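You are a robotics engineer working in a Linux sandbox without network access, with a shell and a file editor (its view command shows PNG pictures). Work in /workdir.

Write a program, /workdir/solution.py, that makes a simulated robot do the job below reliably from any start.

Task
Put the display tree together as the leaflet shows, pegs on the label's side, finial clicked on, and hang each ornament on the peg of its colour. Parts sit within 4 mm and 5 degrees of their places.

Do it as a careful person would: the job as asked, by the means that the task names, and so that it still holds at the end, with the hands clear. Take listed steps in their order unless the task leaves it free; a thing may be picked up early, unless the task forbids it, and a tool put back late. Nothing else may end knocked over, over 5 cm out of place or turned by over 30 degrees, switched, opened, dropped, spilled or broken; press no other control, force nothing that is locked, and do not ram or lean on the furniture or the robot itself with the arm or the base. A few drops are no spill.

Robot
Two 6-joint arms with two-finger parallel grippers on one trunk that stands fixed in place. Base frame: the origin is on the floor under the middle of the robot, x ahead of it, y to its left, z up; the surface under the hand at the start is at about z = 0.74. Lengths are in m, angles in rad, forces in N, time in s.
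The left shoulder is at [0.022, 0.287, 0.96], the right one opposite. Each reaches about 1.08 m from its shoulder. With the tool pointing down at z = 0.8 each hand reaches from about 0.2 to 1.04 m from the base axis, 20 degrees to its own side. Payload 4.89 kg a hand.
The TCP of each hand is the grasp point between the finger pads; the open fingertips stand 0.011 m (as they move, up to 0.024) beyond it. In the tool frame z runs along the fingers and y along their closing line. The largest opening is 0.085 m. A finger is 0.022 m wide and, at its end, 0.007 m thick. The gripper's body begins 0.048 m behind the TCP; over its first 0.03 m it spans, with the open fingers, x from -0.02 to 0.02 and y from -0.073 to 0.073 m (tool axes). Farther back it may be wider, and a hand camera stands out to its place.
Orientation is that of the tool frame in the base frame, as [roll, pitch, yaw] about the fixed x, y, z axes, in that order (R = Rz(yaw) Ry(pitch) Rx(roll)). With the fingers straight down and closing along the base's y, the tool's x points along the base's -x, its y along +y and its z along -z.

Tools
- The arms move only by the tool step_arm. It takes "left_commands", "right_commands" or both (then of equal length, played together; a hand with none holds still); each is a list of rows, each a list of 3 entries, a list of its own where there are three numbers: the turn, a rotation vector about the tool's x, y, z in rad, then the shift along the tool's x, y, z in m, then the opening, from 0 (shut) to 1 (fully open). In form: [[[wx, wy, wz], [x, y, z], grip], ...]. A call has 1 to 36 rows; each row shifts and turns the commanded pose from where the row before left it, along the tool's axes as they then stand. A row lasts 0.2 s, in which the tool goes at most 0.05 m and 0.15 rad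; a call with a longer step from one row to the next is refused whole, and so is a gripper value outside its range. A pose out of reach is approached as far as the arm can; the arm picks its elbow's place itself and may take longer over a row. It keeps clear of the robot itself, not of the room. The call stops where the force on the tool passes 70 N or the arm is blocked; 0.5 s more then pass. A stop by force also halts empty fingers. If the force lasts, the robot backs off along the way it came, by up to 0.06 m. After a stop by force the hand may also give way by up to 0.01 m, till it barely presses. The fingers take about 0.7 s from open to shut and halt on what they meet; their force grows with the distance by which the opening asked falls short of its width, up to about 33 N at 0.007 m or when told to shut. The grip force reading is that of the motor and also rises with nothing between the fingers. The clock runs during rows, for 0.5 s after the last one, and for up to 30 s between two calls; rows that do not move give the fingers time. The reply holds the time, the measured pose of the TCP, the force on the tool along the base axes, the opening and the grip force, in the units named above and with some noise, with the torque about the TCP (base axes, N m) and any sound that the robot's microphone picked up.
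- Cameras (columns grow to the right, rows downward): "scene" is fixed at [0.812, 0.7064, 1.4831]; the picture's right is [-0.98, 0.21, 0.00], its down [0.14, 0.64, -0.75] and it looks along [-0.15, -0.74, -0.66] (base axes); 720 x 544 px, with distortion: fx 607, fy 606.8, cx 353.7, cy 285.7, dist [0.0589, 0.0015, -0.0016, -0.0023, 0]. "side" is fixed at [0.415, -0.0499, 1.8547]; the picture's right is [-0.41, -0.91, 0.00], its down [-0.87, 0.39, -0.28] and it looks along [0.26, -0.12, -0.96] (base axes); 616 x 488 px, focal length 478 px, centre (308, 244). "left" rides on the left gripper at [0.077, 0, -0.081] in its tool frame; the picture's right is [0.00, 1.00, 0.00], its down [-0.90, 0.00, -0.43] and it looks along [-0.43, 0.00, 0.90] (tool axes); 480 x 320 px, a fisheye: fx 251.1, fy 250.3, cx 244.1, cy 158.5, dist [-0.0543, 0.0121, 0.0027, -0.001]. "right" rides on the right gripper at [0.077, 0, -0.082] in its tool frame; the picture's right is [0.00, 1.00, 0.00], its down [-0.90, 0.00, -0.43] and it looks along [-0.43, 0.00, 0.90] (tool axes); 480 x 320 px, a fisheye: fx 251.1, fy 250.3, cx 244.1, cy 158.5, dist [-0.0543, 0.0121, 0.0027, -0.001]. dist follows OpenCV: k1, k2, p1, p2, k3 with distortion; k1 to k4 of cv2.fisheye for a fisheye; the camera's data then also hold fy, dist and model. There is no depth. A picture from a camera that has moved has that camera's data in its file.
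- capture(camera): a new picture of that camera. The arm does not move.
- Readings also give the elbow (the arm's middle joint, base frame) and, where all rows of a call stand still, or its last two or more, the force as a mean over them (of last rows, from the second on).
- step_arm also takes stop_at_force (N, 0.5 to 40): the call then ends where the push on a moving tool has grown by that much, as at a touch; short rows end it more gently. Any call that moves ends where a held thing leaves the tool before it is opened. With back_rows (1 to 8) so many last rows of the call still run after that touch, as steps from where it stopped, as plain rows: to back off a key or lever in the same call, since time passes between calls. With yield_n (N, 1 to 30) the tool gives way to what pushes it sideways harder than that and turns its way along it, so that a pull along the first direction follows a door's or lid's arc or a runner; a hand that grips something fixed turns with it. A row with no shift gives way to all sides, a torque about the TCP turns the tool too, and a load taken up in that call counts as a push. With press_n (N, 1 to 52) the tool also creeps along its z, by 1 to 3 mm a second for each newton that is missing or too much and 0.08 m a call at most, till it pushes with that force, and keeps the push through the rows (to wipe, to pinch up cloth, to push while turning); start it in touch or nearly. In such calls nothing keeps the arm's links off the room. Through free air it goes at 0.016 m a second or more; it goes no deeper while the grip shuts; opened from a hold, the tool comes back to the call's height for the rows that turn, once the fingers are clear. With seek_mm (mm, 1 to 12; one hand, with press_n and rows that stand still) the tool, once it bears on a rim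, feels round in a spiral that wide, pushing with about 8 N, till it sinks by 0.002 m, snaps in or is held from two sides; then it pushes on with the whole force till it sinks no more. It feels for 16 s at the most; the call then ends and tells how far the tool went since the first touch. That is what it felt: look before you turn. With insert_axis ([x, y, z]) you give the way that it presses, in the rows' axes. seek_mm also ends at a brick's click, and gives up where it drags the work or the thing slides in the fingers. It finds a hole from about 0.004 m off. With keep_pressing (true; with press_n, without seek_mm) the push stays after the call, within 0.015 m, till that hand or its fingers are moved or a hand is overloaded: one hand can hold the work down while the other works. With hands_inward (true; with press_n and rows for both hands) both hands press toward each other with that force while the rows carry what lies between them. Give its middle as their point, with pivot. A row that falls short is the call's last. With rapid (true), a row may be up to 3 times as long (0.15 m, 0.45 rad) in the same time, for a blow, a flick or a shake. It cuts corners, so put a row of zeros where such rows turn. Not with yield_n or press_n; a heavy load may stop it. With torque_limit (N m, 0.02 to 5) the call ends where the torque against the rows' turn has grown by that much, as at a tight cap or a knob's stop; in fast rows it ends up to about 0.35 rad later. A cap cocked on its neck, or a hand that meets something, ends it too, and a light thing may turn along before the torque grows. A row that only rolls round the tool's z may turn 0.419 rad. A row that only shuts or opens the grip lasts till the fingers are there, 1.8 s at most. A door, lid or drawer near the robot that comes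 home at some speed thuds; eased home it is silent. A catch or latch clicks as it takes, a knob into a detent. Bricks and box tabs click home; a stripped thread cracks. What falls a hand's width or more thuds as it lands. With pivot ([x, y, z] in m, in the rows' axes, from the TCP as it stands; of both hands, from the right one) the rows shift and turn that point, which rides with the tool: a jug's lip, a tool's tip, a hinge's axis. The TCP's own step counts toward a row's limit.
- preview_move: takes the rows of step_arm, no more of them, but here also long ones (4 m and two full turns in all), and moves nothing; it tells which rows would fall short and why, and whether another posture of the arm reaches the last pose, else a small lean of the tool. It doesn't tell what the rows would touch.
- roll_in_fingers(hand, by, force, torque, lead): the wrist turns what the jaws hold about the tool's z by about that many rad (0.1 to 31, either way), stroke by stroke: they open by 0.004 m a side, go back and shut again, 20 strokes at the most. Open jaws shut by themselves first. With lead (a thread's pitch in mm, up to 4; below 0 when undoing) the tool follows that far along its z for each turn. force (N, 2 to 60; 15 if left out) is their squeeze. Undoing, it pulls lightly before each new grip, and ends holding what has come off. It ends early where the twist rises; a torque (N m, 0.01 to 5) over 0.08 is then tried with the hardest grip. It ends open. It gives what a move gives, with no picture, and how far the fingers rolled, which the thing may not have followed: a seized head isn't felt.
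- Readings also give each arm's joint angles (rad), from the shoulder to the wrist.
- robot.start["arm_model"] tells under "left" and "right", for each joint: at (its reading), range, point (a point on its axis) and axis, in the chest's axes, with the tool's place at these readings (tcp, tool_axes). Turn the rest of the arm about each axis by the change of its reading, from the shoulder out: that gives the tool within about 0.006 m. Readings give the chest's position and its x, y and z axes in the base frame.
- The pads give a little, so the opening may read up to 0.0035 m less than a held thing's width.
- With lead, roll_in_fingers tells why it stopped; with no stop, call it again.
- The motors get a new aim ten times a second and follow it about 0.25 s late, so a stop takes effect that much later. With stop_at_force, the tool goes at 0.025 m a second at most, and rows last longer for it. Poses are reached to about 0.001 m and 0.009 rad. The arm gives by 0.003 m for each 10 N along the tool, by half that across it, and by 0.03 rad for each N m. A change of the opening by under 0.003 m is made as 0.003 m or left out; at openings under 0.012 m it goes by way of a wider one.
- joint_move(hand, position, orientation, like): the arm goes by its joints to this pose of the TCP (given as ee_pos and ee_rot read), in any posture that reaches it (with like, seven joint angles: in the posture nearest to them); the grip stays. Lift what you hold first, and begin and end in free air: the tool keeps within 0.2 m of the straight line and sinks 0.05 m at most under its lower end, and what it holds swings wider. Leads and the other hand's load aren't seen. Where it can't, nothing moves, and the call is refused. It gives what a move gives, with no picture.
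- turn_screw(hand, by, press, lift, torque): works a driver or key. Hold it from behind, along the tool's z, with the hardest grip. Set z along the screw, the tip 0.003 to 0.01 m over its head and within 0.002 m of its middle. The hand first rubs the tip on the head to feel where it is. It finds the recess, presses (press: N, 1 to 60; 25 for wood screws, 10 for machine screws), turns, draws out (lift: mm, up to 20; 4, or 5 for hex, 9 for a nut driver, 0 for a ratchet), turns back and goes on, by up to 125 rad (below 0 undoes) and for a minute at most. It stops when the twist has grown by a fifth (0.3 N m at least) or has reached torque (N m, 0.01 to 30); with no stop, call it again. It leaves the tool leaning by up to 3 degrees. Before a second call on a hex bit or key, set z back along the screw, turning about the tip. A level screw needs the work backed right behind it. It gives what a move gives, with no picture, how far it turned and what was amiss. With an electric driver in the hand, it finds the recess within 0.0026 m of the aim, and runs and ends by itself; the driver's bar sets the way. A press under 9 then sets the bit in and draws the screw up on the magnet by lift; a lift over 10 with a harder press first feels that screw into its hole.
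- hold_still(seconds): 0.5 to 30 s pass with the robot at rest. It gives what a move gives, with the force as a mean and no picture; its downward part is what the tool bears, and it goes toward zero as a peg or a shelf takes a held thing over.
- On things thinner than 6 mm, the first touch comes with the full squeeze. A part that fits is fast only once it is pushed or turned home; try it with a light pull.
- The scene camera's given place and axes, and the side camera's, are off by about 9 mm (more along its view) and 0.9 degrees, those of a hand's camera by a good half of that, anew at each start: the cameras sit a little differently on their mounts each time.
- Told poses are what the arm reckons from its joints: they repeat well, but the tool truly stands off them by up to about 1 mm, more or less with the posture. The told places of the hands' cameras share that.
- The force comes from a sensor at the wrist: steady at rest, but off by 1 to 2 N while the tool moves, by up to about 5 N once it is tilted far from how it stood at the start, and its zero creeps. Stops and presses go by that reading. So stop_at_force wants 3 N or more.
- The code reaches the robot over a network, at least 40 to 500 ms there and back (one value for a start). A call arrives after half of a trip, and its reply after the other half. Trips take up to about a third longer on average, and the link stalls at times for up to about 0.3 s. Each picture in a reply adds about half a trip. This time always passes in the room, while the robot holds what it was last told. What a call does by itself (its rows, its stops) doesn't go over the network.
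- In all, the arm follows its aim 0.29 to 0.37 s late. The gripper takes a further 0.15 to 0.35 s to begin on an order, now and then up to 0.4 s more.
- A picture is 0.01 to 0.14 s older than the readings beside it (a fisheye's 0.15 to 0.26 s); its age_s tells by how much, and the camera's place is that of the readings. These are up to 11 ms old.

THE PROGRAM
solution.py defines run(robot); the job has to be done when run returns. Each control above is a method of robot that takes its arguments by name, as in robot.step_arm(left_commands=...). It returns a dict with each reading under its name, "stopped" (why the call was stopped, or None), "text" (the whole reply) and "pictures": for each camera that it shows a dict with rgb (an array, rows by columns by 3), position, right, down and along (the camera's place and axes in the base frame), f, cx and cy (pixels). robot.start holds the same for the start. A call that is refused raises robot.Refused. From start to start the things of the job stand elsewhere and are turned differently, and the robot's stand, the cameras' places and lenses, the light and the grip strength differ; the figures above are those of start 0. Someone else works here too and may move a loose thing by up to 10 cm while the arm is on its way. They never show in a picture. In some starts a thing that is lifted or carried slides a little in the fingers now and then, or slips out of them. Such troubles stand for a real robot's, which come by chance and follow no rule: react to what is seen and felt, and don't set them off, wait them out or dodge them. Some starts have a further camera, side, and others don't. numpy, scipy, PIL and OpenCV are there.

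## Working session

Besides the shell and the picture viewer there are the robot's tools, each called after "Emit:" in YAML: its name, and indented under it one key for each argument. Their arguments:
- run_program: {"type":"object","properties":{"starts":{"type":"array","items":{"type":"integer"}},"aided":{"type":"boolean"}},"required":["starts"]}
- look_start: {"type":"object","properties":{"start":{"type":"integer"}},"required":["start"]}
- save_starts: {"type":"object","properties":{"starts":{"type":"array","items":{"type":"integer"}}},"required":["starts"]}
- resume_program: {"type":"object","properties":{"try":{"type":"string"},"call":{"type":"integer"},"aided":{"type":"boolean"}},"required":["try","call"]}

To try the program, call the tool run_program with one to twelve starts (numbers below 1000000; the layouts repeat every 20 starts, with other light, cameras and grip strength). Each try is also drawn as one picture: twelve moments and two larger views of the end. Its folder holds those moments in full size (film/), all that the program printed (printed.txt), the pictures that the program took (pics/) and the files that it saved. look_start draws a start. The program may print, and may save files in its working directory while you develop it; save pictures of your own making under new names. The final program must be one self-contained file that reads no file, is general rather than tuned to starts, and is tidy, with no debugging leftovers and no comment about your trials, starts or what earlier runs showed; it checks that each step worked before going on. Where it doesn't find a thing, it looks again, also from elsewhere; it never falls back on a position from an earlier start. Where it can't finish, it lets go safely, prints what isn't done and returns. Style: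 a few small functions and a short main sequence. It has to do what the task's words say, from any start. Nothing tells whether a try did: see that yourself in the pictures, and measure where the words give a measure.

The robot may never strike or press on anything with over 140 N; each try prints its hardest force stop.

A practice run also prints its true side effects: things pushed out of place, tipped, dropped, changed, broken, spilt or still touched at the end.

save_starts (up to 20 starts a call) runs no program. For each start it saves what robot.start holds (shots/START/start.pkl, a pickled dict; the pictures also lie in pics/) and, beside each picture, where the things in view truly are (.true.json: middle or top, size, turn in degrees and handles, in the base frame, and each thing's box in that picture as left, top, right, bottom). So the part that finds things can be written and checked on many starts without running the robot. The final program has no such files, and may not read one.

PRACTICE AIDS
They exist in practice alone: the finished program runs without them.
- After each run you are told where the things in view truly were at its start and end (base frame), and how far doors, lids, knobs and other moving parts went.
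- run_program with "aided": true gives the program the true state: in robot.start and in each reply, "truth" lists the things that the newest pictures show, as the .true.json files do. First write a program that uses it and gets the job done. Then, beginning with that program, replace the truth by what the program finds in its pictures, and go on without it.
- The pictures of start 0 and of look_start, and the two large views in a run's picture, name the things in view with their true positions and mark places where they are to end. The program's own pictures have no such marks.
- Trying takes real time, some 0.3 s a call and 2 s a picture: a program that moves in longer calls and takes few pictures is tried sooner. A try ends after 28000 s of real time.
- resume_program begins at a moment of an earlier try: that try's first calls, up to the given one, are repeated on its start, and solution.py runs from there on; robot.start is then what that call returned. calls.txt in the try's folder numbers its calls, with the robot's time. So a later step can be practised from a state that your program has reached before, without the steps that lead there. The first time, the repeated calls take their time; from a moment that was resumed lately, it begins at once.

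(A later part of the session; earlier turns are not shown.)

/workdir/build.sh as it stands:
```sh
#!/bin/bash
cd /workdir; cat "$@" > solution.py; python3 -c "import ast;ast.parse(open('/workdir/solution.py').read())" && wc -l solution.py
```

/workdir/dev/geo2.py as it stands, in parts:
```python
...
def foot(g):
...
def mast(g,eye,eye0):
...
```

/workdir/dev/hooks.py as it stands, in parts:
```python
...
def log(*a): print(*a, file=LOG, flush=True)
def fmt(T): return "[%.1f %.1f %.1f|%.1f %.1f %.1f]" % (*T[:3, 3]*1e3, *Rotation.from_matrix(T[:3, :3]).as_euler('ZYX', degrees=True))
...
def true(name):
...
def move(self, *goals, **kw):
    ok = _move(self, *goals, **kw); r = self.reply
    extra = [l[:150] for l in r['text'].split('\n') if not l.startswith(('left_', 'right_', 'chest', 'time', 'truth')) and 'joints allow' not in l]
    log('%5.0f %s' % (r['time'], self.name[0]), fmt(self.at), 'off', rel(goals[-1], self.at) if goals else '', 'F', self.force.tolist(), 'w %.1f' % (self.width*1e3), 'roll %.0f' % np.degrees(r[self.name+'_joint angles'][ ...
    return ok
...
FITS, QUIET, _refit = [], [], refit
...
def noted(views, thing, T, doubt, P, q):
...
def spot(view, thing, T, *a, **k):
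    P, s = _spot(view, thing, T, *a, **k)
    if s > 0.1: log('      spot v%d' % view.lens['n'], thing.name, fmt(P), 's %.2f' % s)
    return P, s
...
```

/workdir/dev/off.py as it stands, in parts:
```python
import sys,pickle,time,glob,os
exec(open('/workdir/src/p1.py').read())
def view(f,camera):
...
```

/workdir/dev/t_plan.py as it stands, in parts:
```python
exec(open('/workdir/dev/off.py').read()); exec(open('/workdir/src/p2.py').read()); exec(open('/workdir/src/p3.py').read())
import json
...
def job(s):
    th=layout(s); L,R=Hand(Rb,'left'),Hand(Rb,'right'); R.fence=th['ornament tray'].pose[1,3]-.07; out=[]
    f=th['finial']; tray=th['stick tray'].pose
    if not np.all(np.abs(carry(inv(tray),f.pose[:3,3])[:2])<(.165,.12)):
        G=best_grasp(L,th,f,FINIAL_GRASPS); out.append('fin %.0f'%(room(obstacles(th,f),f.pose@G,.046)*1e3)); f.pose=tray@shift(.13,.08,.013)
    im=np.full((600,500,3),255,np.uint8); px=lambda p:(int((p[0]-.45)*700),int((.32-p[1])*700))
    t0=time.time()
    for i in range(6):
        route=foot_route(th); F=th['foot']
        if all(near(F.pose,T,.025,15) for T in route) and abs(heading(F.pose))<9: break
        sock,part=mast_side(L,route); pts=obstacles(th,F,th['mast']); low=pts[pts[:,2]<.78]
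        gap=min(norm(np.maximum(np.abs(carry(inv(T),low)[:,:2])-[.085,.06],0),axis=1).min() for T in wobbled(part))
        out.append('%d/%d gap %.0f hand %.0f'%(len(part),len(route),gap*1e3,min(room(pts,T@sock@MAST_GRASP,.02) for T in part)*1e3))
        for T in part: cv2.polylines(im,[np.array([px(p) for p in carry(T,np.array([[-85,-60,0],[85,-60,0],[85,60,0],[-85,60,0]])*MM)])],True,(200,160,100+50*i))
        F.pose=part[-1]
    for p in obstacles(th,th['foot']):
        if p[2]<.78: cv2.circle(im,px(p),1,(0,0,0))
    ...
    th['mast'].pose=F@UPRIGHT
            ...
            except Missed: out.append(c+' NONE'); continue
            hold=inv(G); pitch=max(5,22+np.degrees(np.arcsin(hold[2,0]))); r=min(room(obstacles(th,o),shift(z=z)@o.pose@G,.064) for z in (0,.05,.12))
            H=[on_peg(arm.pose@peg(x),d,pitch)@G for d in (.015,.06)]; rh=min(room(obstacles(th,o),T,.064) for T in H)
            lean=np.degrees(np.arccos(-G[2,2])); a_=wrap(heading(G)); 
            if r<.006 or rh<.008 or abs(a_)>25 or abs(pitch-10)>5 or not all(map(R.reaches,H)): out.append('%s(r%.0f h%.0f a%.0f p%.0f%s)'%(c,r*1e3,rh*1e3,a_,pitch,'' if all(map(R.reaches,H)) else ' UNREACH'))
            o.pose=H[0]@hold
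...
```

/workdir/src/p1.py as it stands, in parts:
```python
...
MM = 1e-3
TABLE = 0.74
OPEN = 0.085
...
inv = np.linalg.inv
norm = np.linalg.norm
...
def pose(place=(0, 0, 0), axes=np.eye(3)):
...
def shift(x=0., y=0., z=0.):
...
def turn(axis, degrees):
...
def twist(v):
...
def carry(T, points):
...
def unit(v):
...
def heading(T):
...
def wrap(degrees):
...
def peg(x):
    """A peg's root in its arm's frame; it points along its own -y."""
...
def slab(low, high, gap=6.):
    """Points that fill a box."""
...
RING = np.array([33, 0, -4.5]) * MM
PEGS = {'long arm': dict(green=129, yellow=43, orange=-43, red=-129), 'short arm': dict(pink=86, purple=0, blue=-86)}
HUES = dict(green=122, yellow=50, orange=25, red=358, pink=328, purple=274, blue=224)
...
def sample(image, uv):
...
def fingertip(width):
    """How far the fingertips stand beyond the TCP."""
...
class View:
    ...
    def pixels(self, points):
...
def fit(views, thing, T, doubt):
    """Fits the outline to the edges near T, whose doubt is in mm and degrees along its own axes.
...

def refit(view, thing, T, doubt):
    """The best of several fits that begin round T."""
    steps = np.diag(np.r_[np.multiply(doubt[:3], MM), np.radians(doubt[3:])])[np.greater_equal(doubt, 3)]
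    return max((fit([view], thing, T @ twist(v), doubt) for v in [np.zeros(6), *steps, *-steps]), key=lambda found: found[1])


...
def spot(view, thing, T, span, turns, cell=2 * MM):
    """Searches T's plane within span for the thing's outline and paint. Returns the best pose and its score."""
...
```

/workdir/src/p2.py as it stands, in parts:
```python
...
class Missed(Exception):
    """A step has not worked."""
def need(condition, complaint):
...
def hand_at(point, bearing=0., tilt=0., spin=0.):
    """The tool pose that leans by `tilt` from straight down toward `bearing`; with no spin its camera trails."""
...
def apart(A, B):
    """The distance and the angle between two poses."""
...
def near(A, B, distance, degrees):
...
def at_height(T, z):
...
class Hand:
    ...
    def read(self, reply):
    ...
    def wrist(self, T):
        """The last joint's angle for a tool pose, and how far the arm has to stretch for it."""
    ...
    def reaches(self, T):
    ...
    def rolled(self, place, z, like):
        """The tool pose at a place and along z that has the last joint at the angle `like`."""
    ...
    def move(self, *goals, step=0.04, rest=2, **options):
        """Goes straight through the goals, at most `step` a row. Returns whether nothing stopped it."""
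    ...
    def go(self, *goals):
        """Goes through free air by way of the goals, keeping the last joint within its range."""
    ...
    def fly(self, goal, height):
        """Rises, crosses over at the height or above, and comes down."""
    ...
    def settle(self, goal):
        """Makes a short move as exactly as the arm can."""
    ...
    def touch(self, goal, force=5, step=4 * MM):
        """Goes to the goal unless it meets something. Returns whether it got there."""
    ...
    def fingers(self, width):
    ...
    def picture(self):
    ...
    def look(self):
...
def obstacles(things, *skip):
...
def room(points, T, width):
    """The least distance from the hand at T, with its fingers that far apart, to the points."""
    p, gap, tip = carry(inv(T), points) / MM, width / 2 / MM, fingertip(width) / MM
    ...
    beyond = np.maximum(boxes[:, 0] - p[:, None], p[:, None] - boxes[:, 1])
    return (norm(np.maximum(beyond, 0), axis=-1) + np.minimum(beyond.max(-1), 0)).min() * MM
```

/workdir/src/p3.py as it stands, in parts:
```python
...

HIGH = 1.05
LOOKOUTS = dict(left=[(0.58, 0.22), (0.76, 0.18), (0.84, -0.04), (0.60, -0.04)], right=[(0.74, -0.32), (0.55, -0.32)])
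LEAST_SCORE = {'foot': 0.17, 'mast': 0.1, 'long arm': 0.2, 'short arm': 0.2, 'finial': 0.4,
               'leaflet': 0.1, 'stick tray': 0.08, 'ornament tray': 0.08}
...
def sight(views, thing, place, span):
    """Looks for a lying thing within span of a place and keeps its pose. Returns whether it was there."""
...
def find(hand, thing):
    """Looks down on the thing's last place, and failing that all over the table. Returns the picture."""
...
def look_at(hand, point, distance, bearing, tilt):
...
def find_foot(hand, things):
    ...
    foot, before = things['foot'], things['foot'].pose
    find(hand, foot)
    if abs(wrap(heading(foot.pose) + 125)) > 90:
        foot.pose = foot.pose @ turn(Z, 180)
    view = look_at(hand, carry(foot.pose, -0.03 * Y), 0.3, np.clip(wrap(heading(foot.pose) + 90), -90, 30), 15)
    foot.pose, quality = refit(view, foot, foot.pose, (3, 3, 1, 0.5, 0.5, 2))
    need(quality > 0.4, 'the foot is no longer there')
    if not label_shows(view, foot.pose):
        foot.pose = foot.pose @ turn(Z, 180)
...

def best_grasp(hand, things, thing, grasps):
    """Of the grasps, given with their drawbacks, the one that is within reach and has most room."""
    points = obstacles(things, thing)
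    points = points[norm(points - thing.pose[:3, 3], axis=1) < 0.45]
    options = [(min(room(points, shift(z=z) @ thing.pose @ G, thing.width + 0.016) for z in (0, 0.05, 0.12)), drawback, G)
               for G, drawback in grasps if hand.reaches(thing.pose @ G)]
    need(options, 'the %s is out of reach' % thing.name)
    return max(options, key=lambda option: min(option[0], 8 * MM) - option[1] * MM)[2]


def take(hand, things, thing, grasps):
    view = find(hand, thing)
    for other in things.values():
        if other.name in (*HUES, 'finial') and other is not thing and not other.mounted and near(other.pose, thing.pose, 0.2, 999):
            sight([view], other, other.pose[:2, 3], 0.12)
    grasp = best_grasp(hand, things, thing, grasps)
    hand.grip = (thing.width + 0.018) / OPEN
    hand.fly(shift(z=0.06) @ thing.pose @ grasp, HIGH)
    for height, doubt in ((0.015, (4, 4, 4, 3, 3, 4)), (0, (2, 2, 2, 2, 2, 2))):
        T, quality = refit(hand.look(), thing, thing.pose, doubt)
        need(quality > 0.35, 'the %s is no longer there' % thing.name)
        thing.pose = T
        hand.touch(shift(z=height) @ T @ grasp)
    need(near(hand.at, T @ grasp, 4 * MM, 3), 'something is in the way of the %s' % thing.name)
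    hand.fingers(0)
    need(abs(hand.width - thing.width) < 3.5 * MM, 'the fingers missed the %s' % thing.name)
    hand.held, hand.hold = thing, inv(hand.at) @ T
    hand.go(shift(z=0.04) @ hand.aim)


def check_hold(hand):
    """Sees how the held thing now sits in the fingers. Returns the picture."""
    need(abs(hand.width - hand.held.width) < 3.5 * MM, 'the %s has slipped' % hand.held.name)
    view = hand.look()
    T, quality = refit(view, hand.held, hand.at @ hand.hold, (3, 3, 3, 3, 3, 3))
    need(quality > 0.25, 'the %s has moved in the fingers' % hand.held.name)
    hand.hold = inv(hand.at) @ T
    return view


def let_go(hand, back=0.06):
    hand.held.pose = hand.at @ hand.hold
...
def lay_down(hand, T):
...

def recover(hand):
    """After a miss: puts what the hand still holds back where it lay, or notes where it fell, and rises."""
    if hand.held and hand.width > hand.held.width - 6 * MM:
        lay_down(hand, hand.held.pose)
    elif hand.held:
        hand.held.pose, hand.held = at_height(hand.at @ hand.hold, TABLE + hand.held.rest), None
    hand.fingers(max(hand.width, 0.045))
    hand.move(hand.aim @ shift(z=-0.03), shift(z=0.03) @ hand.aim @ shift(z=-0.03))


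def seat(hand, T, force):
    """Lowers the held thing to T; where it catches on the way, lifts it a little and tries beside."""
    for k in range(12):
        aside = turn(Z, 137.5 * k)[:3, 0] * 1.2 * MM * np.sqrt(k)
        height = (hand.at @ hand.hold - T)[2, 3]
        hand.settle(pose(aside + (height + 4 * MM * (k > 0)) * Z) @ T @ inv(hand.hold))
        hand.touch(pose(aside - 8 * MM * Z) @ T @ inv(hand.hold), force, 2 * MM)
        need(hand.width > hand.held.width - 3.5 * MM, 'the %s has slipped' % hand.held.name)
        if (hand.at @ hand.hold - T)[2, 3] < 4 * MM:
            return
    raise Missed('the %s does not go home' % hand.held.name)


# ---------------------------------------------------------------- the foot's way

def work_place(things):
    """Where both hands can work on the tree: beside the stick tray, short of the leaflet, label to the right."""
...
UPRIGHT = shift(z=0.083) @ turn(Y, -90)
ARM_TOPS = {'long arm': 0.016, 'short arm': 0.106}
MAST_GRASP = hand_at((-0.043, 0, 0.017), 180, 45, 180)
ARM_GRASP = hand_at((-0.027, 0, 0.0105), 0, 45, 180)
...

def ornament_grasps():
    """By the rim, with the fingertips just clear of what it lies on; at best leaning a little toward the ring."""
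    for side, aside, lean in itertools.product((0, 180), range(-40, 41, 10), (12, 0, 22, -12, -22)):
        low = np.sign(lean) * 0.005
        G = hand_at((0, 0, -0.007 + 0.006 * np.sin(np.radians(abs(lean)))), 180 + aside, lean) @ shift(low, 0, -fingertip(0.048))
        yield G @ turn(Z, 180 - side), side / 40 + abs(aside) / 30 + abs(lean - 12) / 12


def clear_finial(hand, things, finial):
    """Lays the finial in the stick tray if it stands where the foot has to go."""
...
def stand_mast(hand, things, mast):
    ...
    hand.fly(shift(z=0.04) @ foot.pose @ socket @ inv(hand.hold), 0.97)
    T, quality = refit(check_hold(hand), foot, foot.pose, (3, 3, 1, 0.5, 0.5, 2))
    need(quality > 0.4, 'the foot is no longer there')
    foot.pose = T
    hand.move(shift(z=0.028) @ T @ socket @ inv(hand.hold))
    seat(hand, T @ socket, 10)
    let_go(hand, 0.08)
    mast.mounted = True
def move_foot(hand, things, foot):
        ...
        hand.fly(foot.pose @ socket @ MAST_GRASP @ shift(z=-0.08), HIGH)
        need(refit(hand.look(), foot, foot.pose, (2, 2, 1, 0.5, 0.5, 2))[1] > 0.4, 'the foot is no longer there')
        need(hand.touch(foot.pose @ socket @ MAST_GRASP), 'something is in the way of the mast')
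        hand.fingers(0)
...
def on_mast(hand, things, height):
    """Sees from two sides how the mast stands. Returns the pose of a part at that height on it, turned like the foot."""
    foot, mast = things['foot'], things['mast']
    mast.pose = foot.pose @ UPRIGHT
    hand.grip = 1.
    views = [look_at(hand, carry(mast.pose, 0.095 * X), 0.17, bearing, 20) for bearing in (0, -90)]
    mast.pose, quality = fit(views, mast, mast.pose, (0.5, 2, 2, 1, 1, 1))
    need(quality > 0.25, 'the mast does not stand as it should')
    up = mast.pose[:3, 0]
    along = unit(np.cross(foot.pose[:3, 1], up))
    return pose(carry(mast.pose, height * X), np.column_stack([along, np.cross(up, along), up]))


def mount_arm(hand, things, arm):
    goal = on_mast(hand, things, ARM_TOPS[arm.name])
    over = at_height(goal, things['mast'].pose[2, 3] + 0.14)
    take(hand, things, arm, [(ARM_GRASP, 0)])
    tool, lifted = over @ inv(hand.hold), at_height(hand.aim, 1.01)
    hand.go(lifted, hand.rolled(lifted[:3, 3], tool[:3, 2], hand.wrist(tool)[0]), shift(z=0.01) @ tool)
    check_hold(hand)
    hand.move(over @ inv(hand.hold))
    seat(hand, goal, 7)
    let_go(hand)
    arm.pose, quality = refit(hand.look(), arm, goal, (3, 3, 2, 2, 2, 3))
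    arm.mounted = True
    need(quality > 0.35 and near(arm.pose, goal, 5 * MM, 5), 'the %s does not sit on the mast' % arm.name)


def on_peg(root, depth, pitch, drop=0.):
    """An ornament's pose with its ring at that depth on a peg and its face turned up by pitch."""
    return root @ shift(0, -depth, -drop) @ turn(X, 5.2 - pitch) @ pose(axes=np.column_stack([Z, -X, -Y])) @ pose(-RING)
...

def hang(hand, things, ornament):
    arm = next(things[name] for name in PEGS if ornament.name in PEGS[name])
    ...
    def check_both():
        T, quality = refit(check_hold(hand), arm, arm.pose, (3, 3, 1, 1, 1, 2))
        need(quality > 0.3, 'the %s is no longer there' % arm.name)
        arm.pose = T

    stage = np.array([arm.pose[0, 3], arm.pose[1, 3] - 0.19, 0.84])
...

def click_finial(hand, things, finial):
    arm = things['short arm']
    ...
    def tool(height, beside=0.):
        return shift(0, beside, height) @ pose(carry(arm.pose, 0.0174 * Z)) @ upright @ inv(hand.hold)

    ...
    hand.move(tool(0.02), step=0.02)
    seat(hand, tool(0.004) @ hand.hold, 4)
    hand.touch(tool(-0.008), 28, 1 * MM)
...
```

View /workdir/view/a.png

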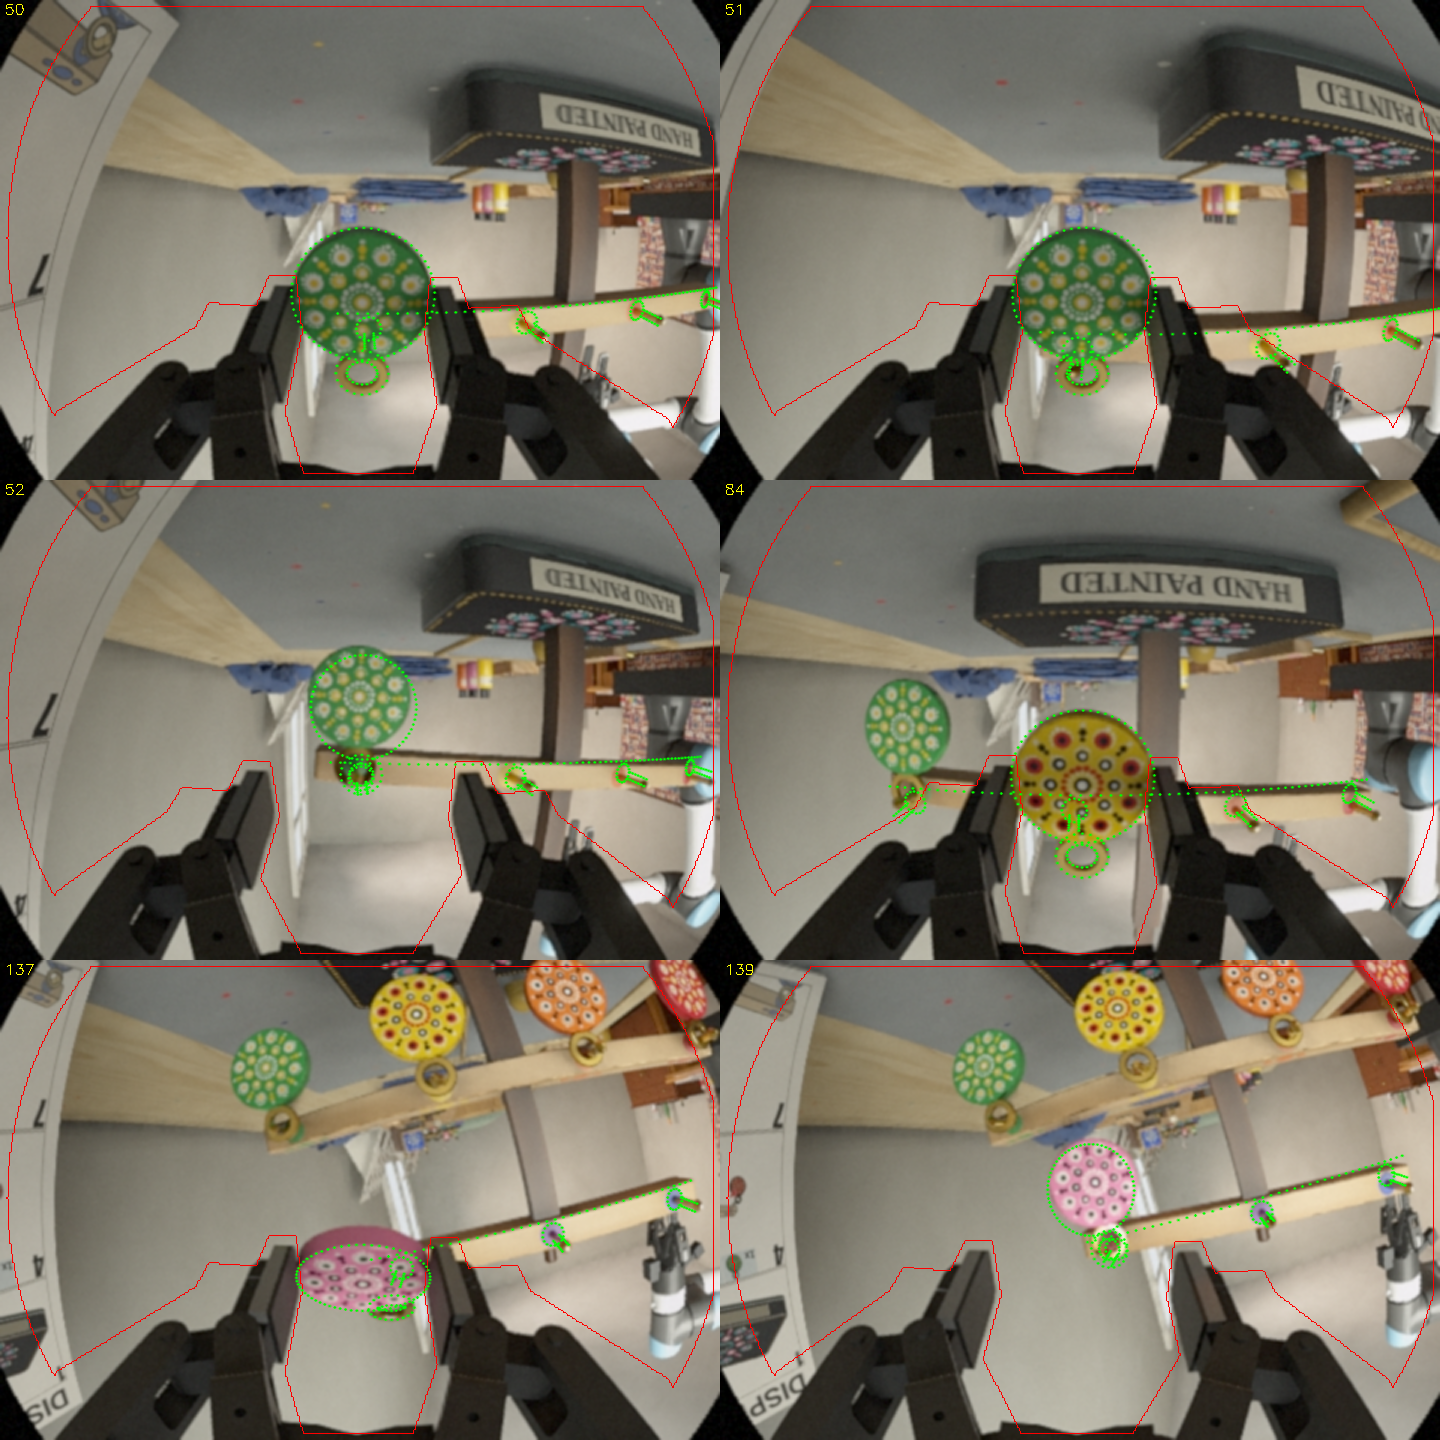

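```bash
cd /workdir; cat dev/exp_orn.py; python3 dev/show.py 012_start1 2 1.3 7 8 9 15
```

```text
def run(robot):
    L, R = Hand(robot, 'left'), Hand(robot, 'right'); things = make_things()
    L.grip = 1.; L.fly(hand_at((.45, .33, 1.08)), 1.05)
    pics = [R.picture()]; R.go(hand_at((.6, -.3, 1.0))); pics.append(R.picture()); R.camera = find_camera(pics, R.at)
    view = R.look()
    for c in HUES:
        t = things[c]; t.pose, s = spot(view, t, shift(.65, -.33, .752), .2, t.turns)
    arm = things['long arm']; arm.pose = shift(.7535, -.0425, .869)@turn(Z, -5)
    for c, lean, phi in (('green', 12, 0), ('yellow', 0, 20), ('orange', 12, 0)):
        t = things[c]
        G = hand_at((0, 0, -.0075), phi+180, lean)@shift(.004 if lean else 0, 0, -fingertip(.048))@shift(z=-.0015*(lean > 0))
        log(c, 'roll', R.wrist(t.pose@G))
        R.grip = .064/OPEN
        R.fly(shift(z=.06)@t.pose@G, .9); view = R.look()
        t.pose, s = spot(view, t, at_height(t.pose, .752), .03, t.turns, 1*MM); t.pose, q = fit([view], t, t.pose, (2, 2, 4, 3, 3, 5))
        R.move(shift(z=.02)@t.pose@G); t.pose, q = fit([R.look()], t, t.pose, (2, 2, 2, 3, 3, 3))
        R.touch(t.pose@G); R.fingers(0); hold = inv(R.at)@t.pose
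        R.move(shift(z=.05)@R.aim); hold = inv(R.at)@fit([R.look()], t, R.at@hold, (2, 2, 2, 3, 3, 3))[0]
        def on(d, drop=0):
            root = arm.pose@peg(PEGS['long arm'][c])
            return root@shift(0, -d, -drop)@turn(X, 5.2-(22-lean))@pose(axes=np.column_stack([Z, -X, -Y]))@pose(-RING)@inv(hold)
        R.fly(on(.07), .87); R.move(on(.045)); view = R.look()
        hold = inv(R.at)@fit([view], t, R.at@hold, (1, 1, 1, 2, 2, 2))[0]; arm.pose = fit([view], arm, arm.pose, (2, 2, 1, 1, 1, 2))[0]
        R.move(on(.037)); view = R.look(); fit([view], t, R.at@hold, (1, 1, 1, 2, 2, 2)); fit([view], arm, arm.pose, (2, 2, 1, 1, 1, 2))
        ok = R.touch(on(.015), 4, .002); R.look()
        if not ok: return
        R.touch(on(.015, .003), 4, .001); R.fingers(.062); R.look()
        R.move(R.aim@shift(z=-.05)); view = R.look()
        fit([view], t, arm.pose@peg(PEGS['long arm'][c])@shift(0, -.015, -.0035)@turn(X, 5.2)@pose(axes=np.column_stack([Z, -X, -Y]))@pose(-RING), (3, 3, 3, 10, 5, 5))
```

View /workdir/view/a.png

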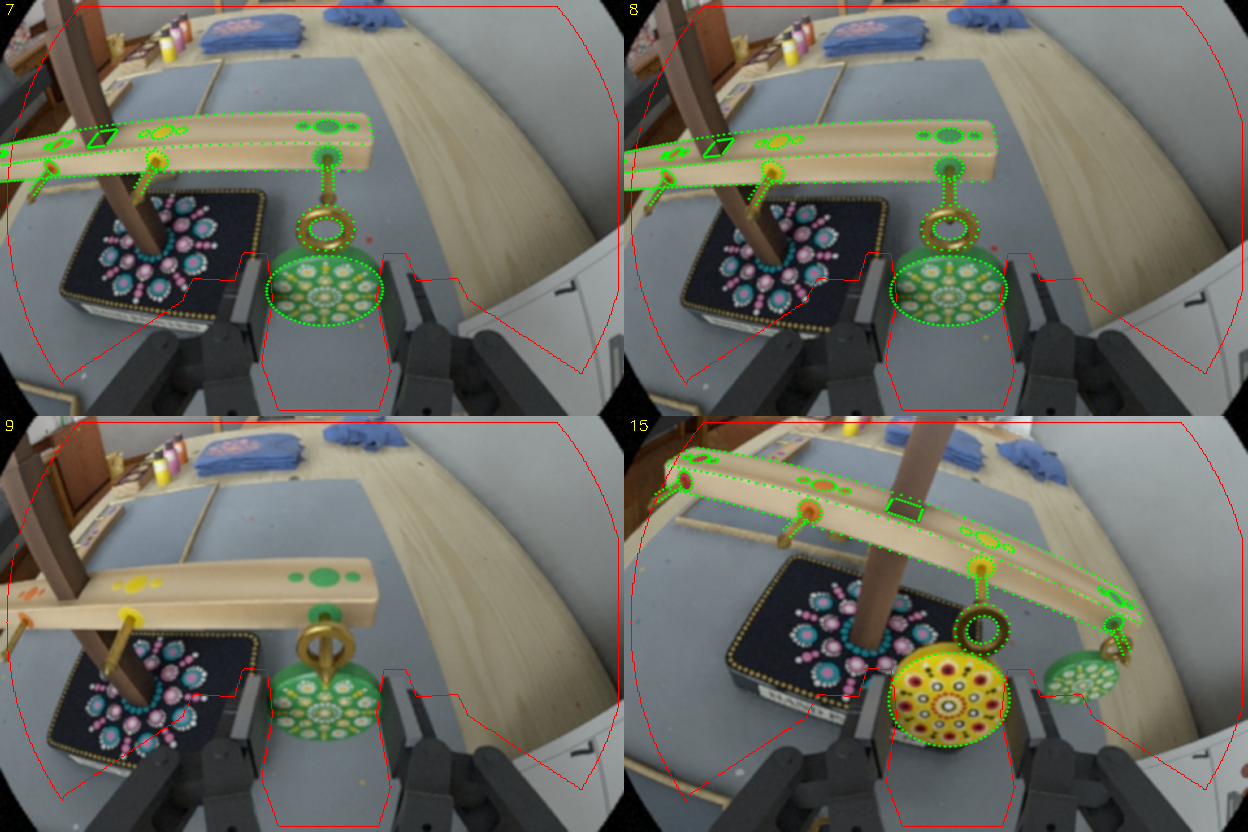

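```bash
cd /workdir; python3 - <<'E'
p='src/p3.py'; s=open(p).read()
def rep(a,b):
    global s
    assert s.count(a)==1,(s.count(a),a); s=s.replace(a,b)
def cut(a,b,new):
    global s
    i=s.index(a); j=s.index(b,i); s=s[:i]+new+s[j:]
cut("def best_grasp","def let_go",'''def best_grasp(hand, things, thing, grasps):
    """Of the grasps, given with their drawbacks, the one that is within reach and has most room."""
    points = obstacles(things, thing)
    points = points[norm(points - thing.pose[:3, 3], axis=1) < 0.45]
    tall = points[:, 2] > max(thing.pose[2, 3], TABLE + 0.02)
    options = []
    for G, drawback in grasps:
        gaps = np.min([room(points, shift(z=z) @ thing.pose @ G, thing.width + GAPE) for z in (0, 0.04, 0.08, 0.12)], axis=0)
        if hand.reaches(thing.pose @ G) and gaps[tall].min(initial=1) > 3 * MM:
            options.append((gaps.min(initial=6 * MM) - drawback * MM, G))
    need(options, 'the %s is out of reach' % thing.name)
    return max(options, key=lambda option: option[0])[1]


def take(hand, things, thing, grasps):
    view = find(hand, thing)
    for other in things.values():
        if other.name in (*HUES, 'finial') and other is not thing and not other.mounted and near(other.pose, thing.pose, 0.2, 999):
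            sight([view], other, other.pose[:2, 3], 0.12)
    grasp, tilt = best_grasp(hand, things, thing, grasps), 3 if thing.name in HUES else 1
    hand.grip = (thing.width + GAPE) / OPEN
    hand.fly(shift(z=0.06) @ thing.pose @ grasp, HIGH)
    for height, doubt in ((0.015, (4, 4, 4, tilt, tilt, 4)), (0, (2, 2, 2, tilt / 2, tilt / 2, 2))):
        T, quality = refit([hand.look()], thing, thing.pose, doubt)
        need(quality > 0.4, 'the %s is no longer there' % thing.name)
        thing.pose = T
        hand.touch(shift(z=height) @ T @ grasp)
    need(near(hand.at, T @ grasp, 4 * MM, 3), 'something is in the way of the %s' % thing.name)
    hand.fingers(0)
    need(abs(hand.width - thing.width) < 3.5 * MM, 'the fingers missed the %s' % thing.name)
    hand.held, hand.hold = thing, inv(grasp)
    hand.go(shift(z=0.04) @ hand.aim)


def check_hold(hand):
    """Sees how the held thing now sits in the fingers; a stick can only slide along the pads. Returns the picture."""
    need(abs(hand.width - hand.held.width) < 3.5 * MM, 'the %s has slipped' % hand.held.name)
    view, across = hand.look(), 0.2 if hand.held.name in ('mast', *PEGS) else 3
    T, quality = refit([view], hand.held, hand.at @ hand.hold, (3, across, 3, across, 3, across))
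    need(quality > 0.35, 'the %s has moved in the fingers' % hand.held.name)
    hand.hold = inv(hand.at) @ T
    return view


def confirm(view, thing, doubt):
    T, quality = refit([view], thing, thing.pose, doubt)
    need(quality > 0.35, 'the %s is no longer there' % thing.name)
    thing.pose = T


''')
cut("def recover","# ---------------------------------------------------------------- the foot's way",'''def recover(hand):
    """After a miss: puts what the hand still holds back where it lay, or notes where it fell, and rises."""
    hand.move(rest=4)
    if hand.held and hand.width > hand.held.width - 6 * MM:
        lay_down(hand, hand.held.pose)
    elif hand.held:
        hand.held.pose, hand.held = at_height(hand.at @ hand.hold, TABLE + hand.held.rest), None
    hand.fingers(max(hand.width, 0.045))
    hand.move(hand.aim @ shift(z=-0.03), shift(z=0.03) @ hand.aim @ shift(z=-0.03))


def seat(hand, T, force, slack):
    """Lowers the held thing to within slack of T; where it catches on the way, lifts it a little and tries beside."""
    for k in range(12):
        aside = turn(Z, 137.5 * k)[:3, 0] * 1.2 * MM * np.sqrt(k)
        height = (hand.at @ hand.hold - T)[2, 3]
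        hand.settle(pose(aside + (height + 4 * MM * (k > 0)) * Z) @ T @ inv(hand.hold))
        free = hand.touch(pose(aside - 10 * MM * Z) @ T @ inv(hand.hold), force, 2 * MM)
        need(hand.width > hand.held.width - 3.5 * MM, 'the %s has slipped' % hand.held.name)
        need(not free, 'the %s meets nothing' % hand.held.name)
        if (hand.at @ hand.hold - T)[2, 3] < slack:
            return
    raise Missed('the %s does not go home' % hand.held.name)


''')
rep("HIGH = 1.05\n","HIGH = 1.05\nGAPE = 0.01\n")
rep('''    foot.pose, quality = refit(view, foot, foot.pose, (3, 3, 1, 0.5, 0.5, 2))
    need(quality > 0.4, 'the foot is no longer there')
    if not label''','''    confirm(view, foot, FLAT)
    if not label''')
rep("GAPE = 0.01\n","GAPE = 0.01\nFLAT = (3, 3, 0.3, 0.2, 0.2, 2)\n")
rep('''    find(hand, foot)
    if abs(wrap(heading(foot.pose) + 125)) > 90:
        foot.pose = foot.pose @ turn(Z, 180)
''','''    find(hand, foot)
    foot.pose = shift(*foot.pose[:2, 3], TABLE + foot.rest) @ turn(Z, wrap(2 * heading(foot.pose) + 250) / 2 - 125)
''')
cut("def ornament_grasps","def clear_finial",'''def ornament_grasps():
    """By the rim, with the camera over the ring and the fingertips just clear of what it lies on."""
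    for aside, lean in itertools.product(range(-40, 41, 10), (12, 0, 24, -12, 36)):
        G = hand_at((0, 0, -0.006 + 0.006 * np.sin(np.radians(abs(lean)))), 180 + aside, lean)
        yield G @ shift(np.sign(lean) * 0.005, 0, -fingertip(0.048)), abs(aside) / 10 + abs(lean - 10) / 8


''')
rep('''    T, quality = refit(check_hold(hand), foot, foot.pose, (3, 3, 1, 0.5, 0.5, 2))
    need(quality > 0.4, 'the foot is no longer there')
    foot.pose = T
    hand.move(shift(z=0.028) @ T @ socket @ inv(hand.hold))
    seat(hand, T @ socket, 10)
''','''    confirm(check_hold(hand), foot, FLAT)
    hand.move(shift(z=0.028) @ foot.pose @ socket @ inv(hand.hold))
    seat(hand, foot.pose @ socket, 10, 8 * MM)
''')
rep('''        need(refit(hand.look(), foot, foot.pose, (2, 2, 1, 0.5, 0.5, 2))[1] > 0.4, 'the foot is no longer there')
''','''        confirm(hand.look(), foot, FLAT)
''')
cut("    mast.pose = foot.pose @ UPRIGHT\n    hand.grip = 1.","def on_peg",'''    hand.grip = 1.
    views = [look_at(hand, carry(foot.pose, 0.18 * Z), 0.17, bearing, 20) for bearing in (0, -90)]
    leans = [foot.pose @ turn(X, a) @ turn(Y, b) @ UPRIGHT for a, b in itertools.product((-1.5, 0, 1.5), repeat=2)]
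    mast.pose, quality = max((fit(views, mast, T, (0.5, 1.5, 1.5, 1, 0.7, 0.7)) for T in leans), key=lambda found: found[1])
    need(quality > 0.3, 'the mast does not stand as it should')
    up = mast.pose[:3, 0]
    along = unit(np.cross(foot.pose[:3, 1], up))
    return pose(carry(mast.pose, height * X), np.column_stack([along, np.cross(up, along), up]))


def mount_arm(hand, things, arm):
    goal = on_mast(hand, things, ARM_TOPS[arm.name])
    over = goal @ shift(z=0.14 - ARM_TOPS[arm.name])
    take(hand, things, arm, [(ARM_GRASP, 0)])
    tool, lifted = over @ inv(hand.hold), at_height(hand.aim, 0.87)
    turned = hand.rolled(lifted[:3, 3], tool[:3, 2], hand.wrist(tool)[0])
    hand.go(lifted, turned, at_height(turned, 1.02), shift(z=0.015) @ tool)
    confirm(check_hold(hand), things['foot'], FLAT)
    hand.move(over @ inv(hand.hold))
    seat(hand, goal, 7, 10 * MM)
    let_go(hand)
    arm.pose, arm.mounted = goal, True
    confirm(hand.look(), arm, (3, 3, 2, 2, 3, 3))


''')
cut("def hang(","def click_finial",'''def inspect(hand, things, arm):
    """Sees from the front how the arm rocks on the mast and which ornaments hang on it."""
    level = pose(arm.pose[:3, 3], things['foot'].pose[:3, :3])
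    hand.grip = 1.
    views = [look_at(hand, carry(level, -0.02 * Z), 0.24, heading(level) + 90, tilt) for tilt in (10, 40)]
    T, quality = refit(views, arm, level, (2, 2, 1, 1, 3.5, 3))
    need(quality > 0.3 and near(T, level, 8 * MM, 10), 'the %s does not sit on the mast' % arm.name)
    arm.pose = T
    for colour, x in PEGS[arm.name].items():
        ornament = things[colour]
        T, score = spot(views[-1], ornament, on_peg(arm.pose @ peg(x), 0.015, 0, 3.5 * MM), 0.012, range(-8, 9, 4))
        if score > 0.12 or ornament.mounted:
            ornament.pose, ornament.mounted = T if score > 0.12 else at_height(T, TABLE + ornament.rest), score > 0.12


def thread(hand, arm, tool, at_peg):
    """Slides the held ring over a peg and lowers it on to it; `tool` gives the hand's pose for a depth on the peg."""
    for _ in range(4):
        confirm(check_hold(hand), arm, (3, 3, 3, 1, 1, 1))
        hand.settle(tool(0.04))
        hand.touch(tool(0.015), 3, 2 * MM)
        try:
            confirm(check_hold(hand), arm, (2, 2, 2, 1, 3, 3))
            x, y, z = carry(inv(arm.pose @ at_peg) @ hand.at @ hand.hold, RING) / MM
            need(np.hypot(x, z) < 5.5 and -24 < y < 0, 'the ring is beside its peg')
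            return hand.touch(tool(0.015, 3 * MM), 3, 1 * MM)
        except Missed:
            hand.move(tool(0.05), step=0.01)
            confirm(hand.look(), arm, (2, 2, 2, 1, 3, 3))
    raise Missed('the ring does not go on its peg')


def hang(hand, things, ornament):
    arm = next(things[name] for name in PEGS if ornament.name in PEGS[name])
    at_peg = peg(PEGS[arm.name][ornament.name])

    def tool(depth, drop=0.):
        return on_peg(arm.pose @ at_peg, depth, pitch, drop) @ inv(hand.hold)

    take(hand, things, ornament, ornament_grasps())
    pitch = np.clip(22 + np.degrees(np.arcsin(hand.hold[2, 0])), 5, 22)
    stage = np.array([arm.pose[0, 3], arm.pose[1, 3] - 0.19, 0.84])
    hand.go(at_height(hand.aim, 0.84), hand.rolled(stage, hand.aim[:3, 2], hand.wrist(hand.aim)[0]),
            hand.rolled(stage, 0.3 * Y - Z, hand.wrist(tool(0.05))[0]), tool(0.05))
    thread(hand, arm, tool, at_peg)
    let_go(hand, 0.08)
    ornament.mounted = True
    inspect(hand, things, arm)
    need(ornament.mounted, 'the %s ornament does not hang' % ornament.name)


''')
rep('''pose(carry(arm.pose, 0.0174 * Z))''','''pose(arm.pose[:3, 3] + 0.0174 * Z)''')
rep('''    T, quality = refit(check_hold(hand), arm, arm.pose, (3, 3, 1, 1, 1, 2))
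    need(quality > 0.35, 'the short arm is no longer there')
    arm.pose = T
''','''    confirm(check_hold(hand), arm, (3, 3, 1, 1, 1, 2))
''')
rep("seat(hand, tool(0.004) @ hand.hold, 4)","seat(hand, tool(0.004) @ hand.hold, 4, 4 * MM)")
open(p,'w').write(s)

p='src/p1.py'; s=open(p).read()
rep("def refit(view, thing","def refit(views, thing"); rep("max((fit([view], thing, T @ twist(v)","max((fit(views, thing, T @ twist(v)")
open(p,'w').write(s)
p='src/p2.py'; s=open(p).read()
rep('''"""The least distance from the hand at T, with its fingers that far apart, to the points."""''','''"""The distance of each point from the hand at T, with its fingers that far apart."""''')
rep("np.minimum(beyond.max(-1), 0)).min() * MM","np.minimum(beyond.max(-1), 0)).min(-1) * MM")
open(p,'w').write(s)
p='dev/hooks.py'; s=open(p).read()
rep('''def refit(view, thing, T, doubt):
    QUIET.append(1); P, q = _refit(view, thing, T, doubt); QUIET.pop()
    return noted([view], thing, T, doubt, P, q)''','''def refit(views, thing, T, doubt):
    QUIET.append(1); P, q = _refit(views, thing, T, doubt); QUIET.pop()
    return noted(views, thing, T, doubt, P, q)''')
rep("if s > 0.1: log(","if s > 0.1 or abs(T[2, 2]) < .5: log("); rep("'      spot v%d'","('      spot v%d' if T[2, 2] > .5 else '      hung v%d')")
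rep("('left_', 'right_', 'chest', 'time', 'truth')","('left_', 'right_', 'chest', 'time', 'truth', 'stops so far')")
s+='''_label = label_shows
def label_shows(view, T):
    m, e = (np.median(sample(view.rgb, view.pixels(carry(T, slab(*box, 2) * MM))[None])) for box in (((-45, -60, -20), (45, -60, -10)), ((62, -60, -20), (72, -60, -10))))
    log('      label ratio %.2f' % (m/e), fmt(T), true('foot')); return _label(view, T)
'''
open(p,'w').write(s)
p='dev/t_plan.py'; s=open(p).read()
s=s.replace("room(obstacles(th,f),f.pose@G,.046)","room(obstacles(th,f),f.pose@G,.038).min()").replace("room(pts,T@sock@MAST_GRASP,.02)","room(pts,T@sock@MAST_GRASP,.02).min()").replace("o.pose@G,.064)","o.pose@G,.058).min()").replace("T,.064)","T,.064).min()")
s=s.replace("pitch=max(5,22+np.degrees(np.arcsin(hold[2,0])))","pitch=np.clip(22+np.degrees(np.arcsin(hold[2,0])),5,22)").replace("np.arccos(-G[2,2])","np.arcsin(-hold[2,0])").replace("if r<.006 or rh<.008 or abs(a_)>25 or abs(pitch-10)>5","if r<.001 or rh<.008 or abs(a_)>25 or abs(lean-6)>7").replace("p%.0f%s)'%(c,r*1e3,rh*1e3,a_,pitch,","l%.0f%s)'%(c,r*1e3,rh*1e3,a_,lean,")
open(p,'w').write(s)
E
timeout 550 python3 dev/t_plan.py | sed 's/.*(0\..s)//' | cat -n; ./build.sh src/p1.py src/p2.py src/p3.py dev/hooks.py
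```

```text
     1	; purple(r8 h12 a30 l21); blue(r6 h14 a-30 l10)
     2	; purple(r8 h12 a30 l21); blue(r6 h14 a-30 l10)
     3	; orange(r6 h20 a-30 l0); pink NONE; purple(r8 h12 a30 l21); blue(r6 h14 a-30 l10)
     4	; pink(r6 h21 a40 l-9); purple(r8 h12 a30 l21); blue(r6 h14 a-30 l10)
     5	; orange(r18 h23 a0 l-12); purple(r8 h12 a30 l21); blue(r6 h14 a-30 l10)
     6	; green(r-4 h38 a0 l-12); purple(r8 h12 a30 l21); blue(r6 h14 a-30 l10)
     7	6 fin 9; 39/63 gap 21 hand 87; 22/22 gap 30 hand 74; 4/4 gap 30 hand 74; S 0.765 -0.080 0 (1.0s); green(r6 h14 a-30 l10); pink(r6 h17 a-20 l22); purple(r8 h12 a30 l21); blue(r6 h14 a-30 l10)
     8	; purple(r8 h12 a30 l21); blue(r6 h14 a-30 l10)
     9	; pink(r10 h38 a0 l-12); purple(r8 h12 a30 l21)
    10	; pink(r3 h30 a20 l-11); purple(r8 h12 a30 l21); blue(r6 h14 a-30 l10)
    11	; purple(r8 h12 a30 l21); blue(r6 h14 a-30 l10)
    12	; pink(r6 h6 a40 l18); purple(r6 h17 a20 l22); blue(r6 h14 a-30 l10)
    13	; purple(r8 h12 a30 l21)
    14	; pink(r16 h14 a30 l10); purple(r8 h12 a30 l21); blue(r6 h14 a-30 l10)
    15	; orange(r17 h23 a-10 l-12); pink(r2 h9 a-40 l9); purple(r8 h12 a30 l21); blue(r6 h14 a-30 l10)
    16	; pink(r9 h22 a-10 l24); purple(r8 h12 a30 l21); blue(r6 h14 a-30 l10)
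    17	; pink(r7 h18 a20 l22); purple(r8 h12 a30 l21); blue(r6 h14 a-30 l10)
    18	; pink(r17 h38 a0 l-12); purple(r6 h17 a20 l22); blue(r6 h14 a-30 l10)
    19	; purple(r9 h12 a30 l21); blue(r8 h9 a-40 l9)
    20	; orange(r9 h8 a-20 l11); pink(r8 h34 a10 l-12); purple(r8 h12 a30 l21); blue(r6 h14 a-30 l10)
1003 solution.py
```

```bash
cd /workdir; sed -i 's/(12, 0, 24, -12, 36))/(12, 0, 24, -12, 36, -24))/; s/hand.hold\[2, 0\])), 5, 22)/hand.hold[2, 0])), 5, 40)/' src/p3.py; ./build.sh src/p1.py src/p2.py src/p3.py dev/hooks.py
```

```text
1003 solution.py
```

Emit:
run_program:
  starts: [21,22,20]
  aided: true

```text
start 21: the program ran to its end; ended at 372 s after 144 calls; force stops 0; side effects: none; picture: runs/018_start21/film.png
truly, at the start (base frame, m): tree foot middle [0.846, 0.052, 0.755], turned -96.0 degrees; stepped mast middle [0.7, 0.253, 0.755], turned -90.0 degrees; red ornament middle [0.546, -0.387, 0.749], turned -86.0 degrees; orange ornament middle [0.749, -0.198, 0.744], turned -5.0 degrees; yellow ornament middle [0.539, -0.307, 0.749], turned -82.0 degrees; green ornament middle [0.63, -0.227, 0.749], turned 136.0 degrees; long peg arm middle [0.617, 0.225, 0.753], turned -90.0 degrees; blue ornament middle [0.533, -0.228, 0.749], turned -87.0 degrees; purple ornament middle [0.552, -0.466, 0.749], turned -82.0 degrees; pink ornament middle [0.766, -0.403, 0.744], turned -105.0 degrees; short peg arm middle [0.543, 0.225, 0.753], turned -90.0 degrees; gold finial middle [0.7, 0.095, 0.761], turned 90.0 degrees; ornament tray middle [0.595, -0.343, 0.744], turned -86.0 degrees; stick tray middle [0.62, 0.225, 0.744], turned -90.0 degrees; leaflet middle [1.035, -0.338, 0.873], turned -100.0 degrees; yellow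 fabric paint middle [0.61, 0.45, 0.779], turned -60.0 degrees
truly, at the end (base frame, m): tree foot middle [0.708, -0.028, 0.755], turned 5.0 degrees; stepped mast middle [0.709, -0.028, 0.86], turned -175.0 degrees; red ornament middle [0.546, -0.387, 0.749], turned -86.0 degrees; orange ornament middle [0.749, -0.198, 0.744], turned -5.0 degrees; yellow ornament middle [0.539, -0.307, 0.749], turned -82.0 degrees; green ornament middle [0.63, -0.227, 0.749], turned 136.0 degrees; long peg arm middle [0.616, 0.227, 0.771], turned -91.0 degrees; blue ornament middle [0.533, -0.228, 0.749], turned -87.0 degrees; purple ornament middle [0.552, -0.466, 0.749], turned -82.0 degrees; pink ornament middle [0.766, -0.403, 0.744], turned -105.0 degrees; short peg arm middle [0.658, 0.35, 0.777], turned -162.0 degrees; gold finial middle [0.7, 0.095, 0.761], turned 90.0 degrees; yellow fabric paint middle [0.61, 0.45, 0.779], turned -60.0 degrees; ornament tray middle [0.595, -0.343, 0.744], turned -86.0 degrees; fabric paint caddy middle [0.525, 0.52, 0.753], turned -90.0 degrees; pink fabric paint middle [0.61, 0.515, 0.779], turned -75.0 degrees
Trying again: the long arm has moved in the fingers
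Trying again: the long arm is no longer there
Trying again: the long arm is no longer there
Trying again: the long arm is no longer there
Trying again: the long arm is no longer there
Not on the tree: long arm, short arm, green, yellow, orange, red, pink, purple, blue, finial

start 22: the program ran to its end; ended at 529 s after 191 calls; force stops 0; side effects: none; picture: runs/018_start22/film.png
truly, at the start (base frame, m): tree foot middle [0.804, -0.042, 0.755], turned 10.0 degrees; stepped mast middle [0.696, 0.252, 0.755], turned -88.0 degrees; red ornament middle [0.56, -0.355, 0.749], turned -90.0 degrees; orange ornament middle [0.745, -0.277, 0.748], turned 141.0 degrees; yellow ornament middle [0.56, -0.274, 0.749], turned -86.0 degrees; green ornament middle [0.657, -0.235, 0.749], turned -92.0 degrees; long peg arm middle [0.614, 0.221, 0.753], turned -88.0 degrees; blue ornament middle [0.56, -0.195, 0.749], turned -91.0 degrees; purple ornament middle [0.561, -0.434, 0.749], turned -86.0 degrees; pink ornament middle [0.661, -0.456, 0.75], turned -147.0 degrees; short peg arm middle [0.54, 0.219, 0.753], turned -88.0 degrees; gold finial middle [0.66, -0.111, 0.756], turned -98.0 degrees; stick tray middle [0.617, 0.221, 0.744], turned -88.0 degrees; ornament tray middle [0.612, -0.315, 0.744], turned -90.0 degrees; yellow fabric paint middle [0.61, 0.45, 0.779], turned -60.0 degrees; pink fabric paint middle [0.61, 0.515, 0.779], turned -75.0 degrees
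truly, at the end (base frame, m): tree foot middle [0.758, -0.032, 0.755], turned 0.0 degrees; stepped mast middle [0.758, -0.032, 0.86], turned -180.0 degrees; red ornament middle [0.56, -0.355, 0.749], turned -90.0 degrees; orange ornament middle [0.745, -0.277, 0.748], turned 141.0 degrees; yellow ornament middle [0.56, -0.274, 0.749], turned -86.0 degrees; green ornament middle [0.657, -0.235, 0.749], turned -92.0 degrees; long peg arm middle [0.614, 0.216, 0.753], turned -90.0 degrees; blue ornament middle [0.56, -0.195, 0.749], turned -91.0 degrees; purple ornament middle [0.561, -0.434, 0.749], turned -86.0 degrees; pink ornament middle [0.661, -0.456, 0.75], turned -147.0 degrees; short peg arm middle [0.648, 0.404, 0.77], turned 179.0 degrees; gold finial middle [0.688, 0.104, 0.761], turned -99.0 degrees; yellow fabric paint middle [0.61, 0.45, 0.779], turned -60.0 degrees; ornament tray middle [0.612, -0.315, 0.744], turned -90.0 degrees; fabric paint caddy middle [0.525, 0.52, 0.753], turned -90.0 degrees; pink fabric paint middle [0.61, 0.515, 0.779], turned -75.0 degrees
Trying again: the long arm has moved in the fingers
Trying again: the long arm has moved in the fingers
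Trying again: the long arm has moved in the fingers
Trying again: the long arm has moved in the fingers
Trying again: the long arm has moved in the fingers
Not on the tree: long arm, short arm, green, yellow, orange, red, pink, purple, blue, finial

start 20: the program ran to its end; ended at 570 s after 192 calls; force stops 0; side effects: none; picture: runs/018_start20/film.png
truly, at the start (base frame, m): tree foot middle [0.868, -0.092, 0.755], turned 81.0 degrees; stepped mast middle [0.723, 0.211, 0.755], turned -92.0 degrees; red ornament middle [0.613, -0.365, 0.749], turned -90.0 degrees; orange ornament middle [0.801, -0.369, 0.748], turned 97.0 degrees; yellow ornament middle [0.613, -0.284, 0.749], turned -86.0 degrees; green ornament middle [0.725, -0.207, 0.749], turned -127.0 degrees; long peg arm middle [0.639, 0.185, 0.753], turned -92.0 degrees; blue ornament middle [0.613, -0.205, 0.749], turned -91.0 degrees; purple ornament middle [0.613, -0.444, 0.749], turned -86.0 degrees; pink ornament middle [0.71, -0.405, 0.749], turned -94.0 degrees; short peg arm middle [0.565, 0.187, 0.753], turned -92.0 degrees; gold finial middle [0.729, -0.049, 0.756], turned -126.0 degrees; stick tray middle [0.643, 0.185, 0.744], turned -92.0 degrees; ornament tray middle [0.665, -0.325, 0.744], turned -90.0 degrees
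truly, at the end (base frame, m): tree foot middle [0.752, -0.066, 0.755], turned 2.0 degrees; stepped mast middle [0.752, -0.066, 0.86], turned 2.0 degrees; red ornament middle [0.613, -0.365, 0.749], turned -90.0 degrees; orange ornament middle [0.801, -0.369, 0.748], turned 97.0 degrees; yellow ornament middle [0.613, -0.284, 0.749], turned -86.0 degrees; green ornament middle [0.725, -0.207, 0.749], turned -127.0 degrees; long peg arm middle [0.642, 0.178, 0.755], turned -91.0 degrees; blue ornament middle [0.613, -0.205, 0.749], turned -91.0 degrees; purple ornament middle [0.613, -0.444, 0.749], turned -86.0 degrees; pink ornament middle [0.71, -0.405, 0.749], turned -94.0 degrees; short peg arm middle [0.677, 0.382, 0.75], turned 178.0 degrees; gold finial middle [0.706, 0.068, 0.761], turned -127.0 degrees; yellow fabric paint middle [0.66, 0.45, 0.779], turned -60.0 degrees; fabric paint caddy middle [0.575, 0.52, 0.753], turned -90.0 degrees; ornament tray middle [0.665, -0.325, 0.744], turned -90.0 degrees; pink fabric paint middle [0.66, 0.515, 0.779], turned -75.0 degrees
Trying again: the long arm has moved in the fingers
Trying again: the long arm has moved in the fingers
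Trying again: the long arm has moved in the fingers
Trying again: the long arm has moved in the fingers
Trying again: the long arm has moved in the fingers
Not on the tree: long arm, short arm, green, yellow, orange, red, pink, purple, blue, finial
```

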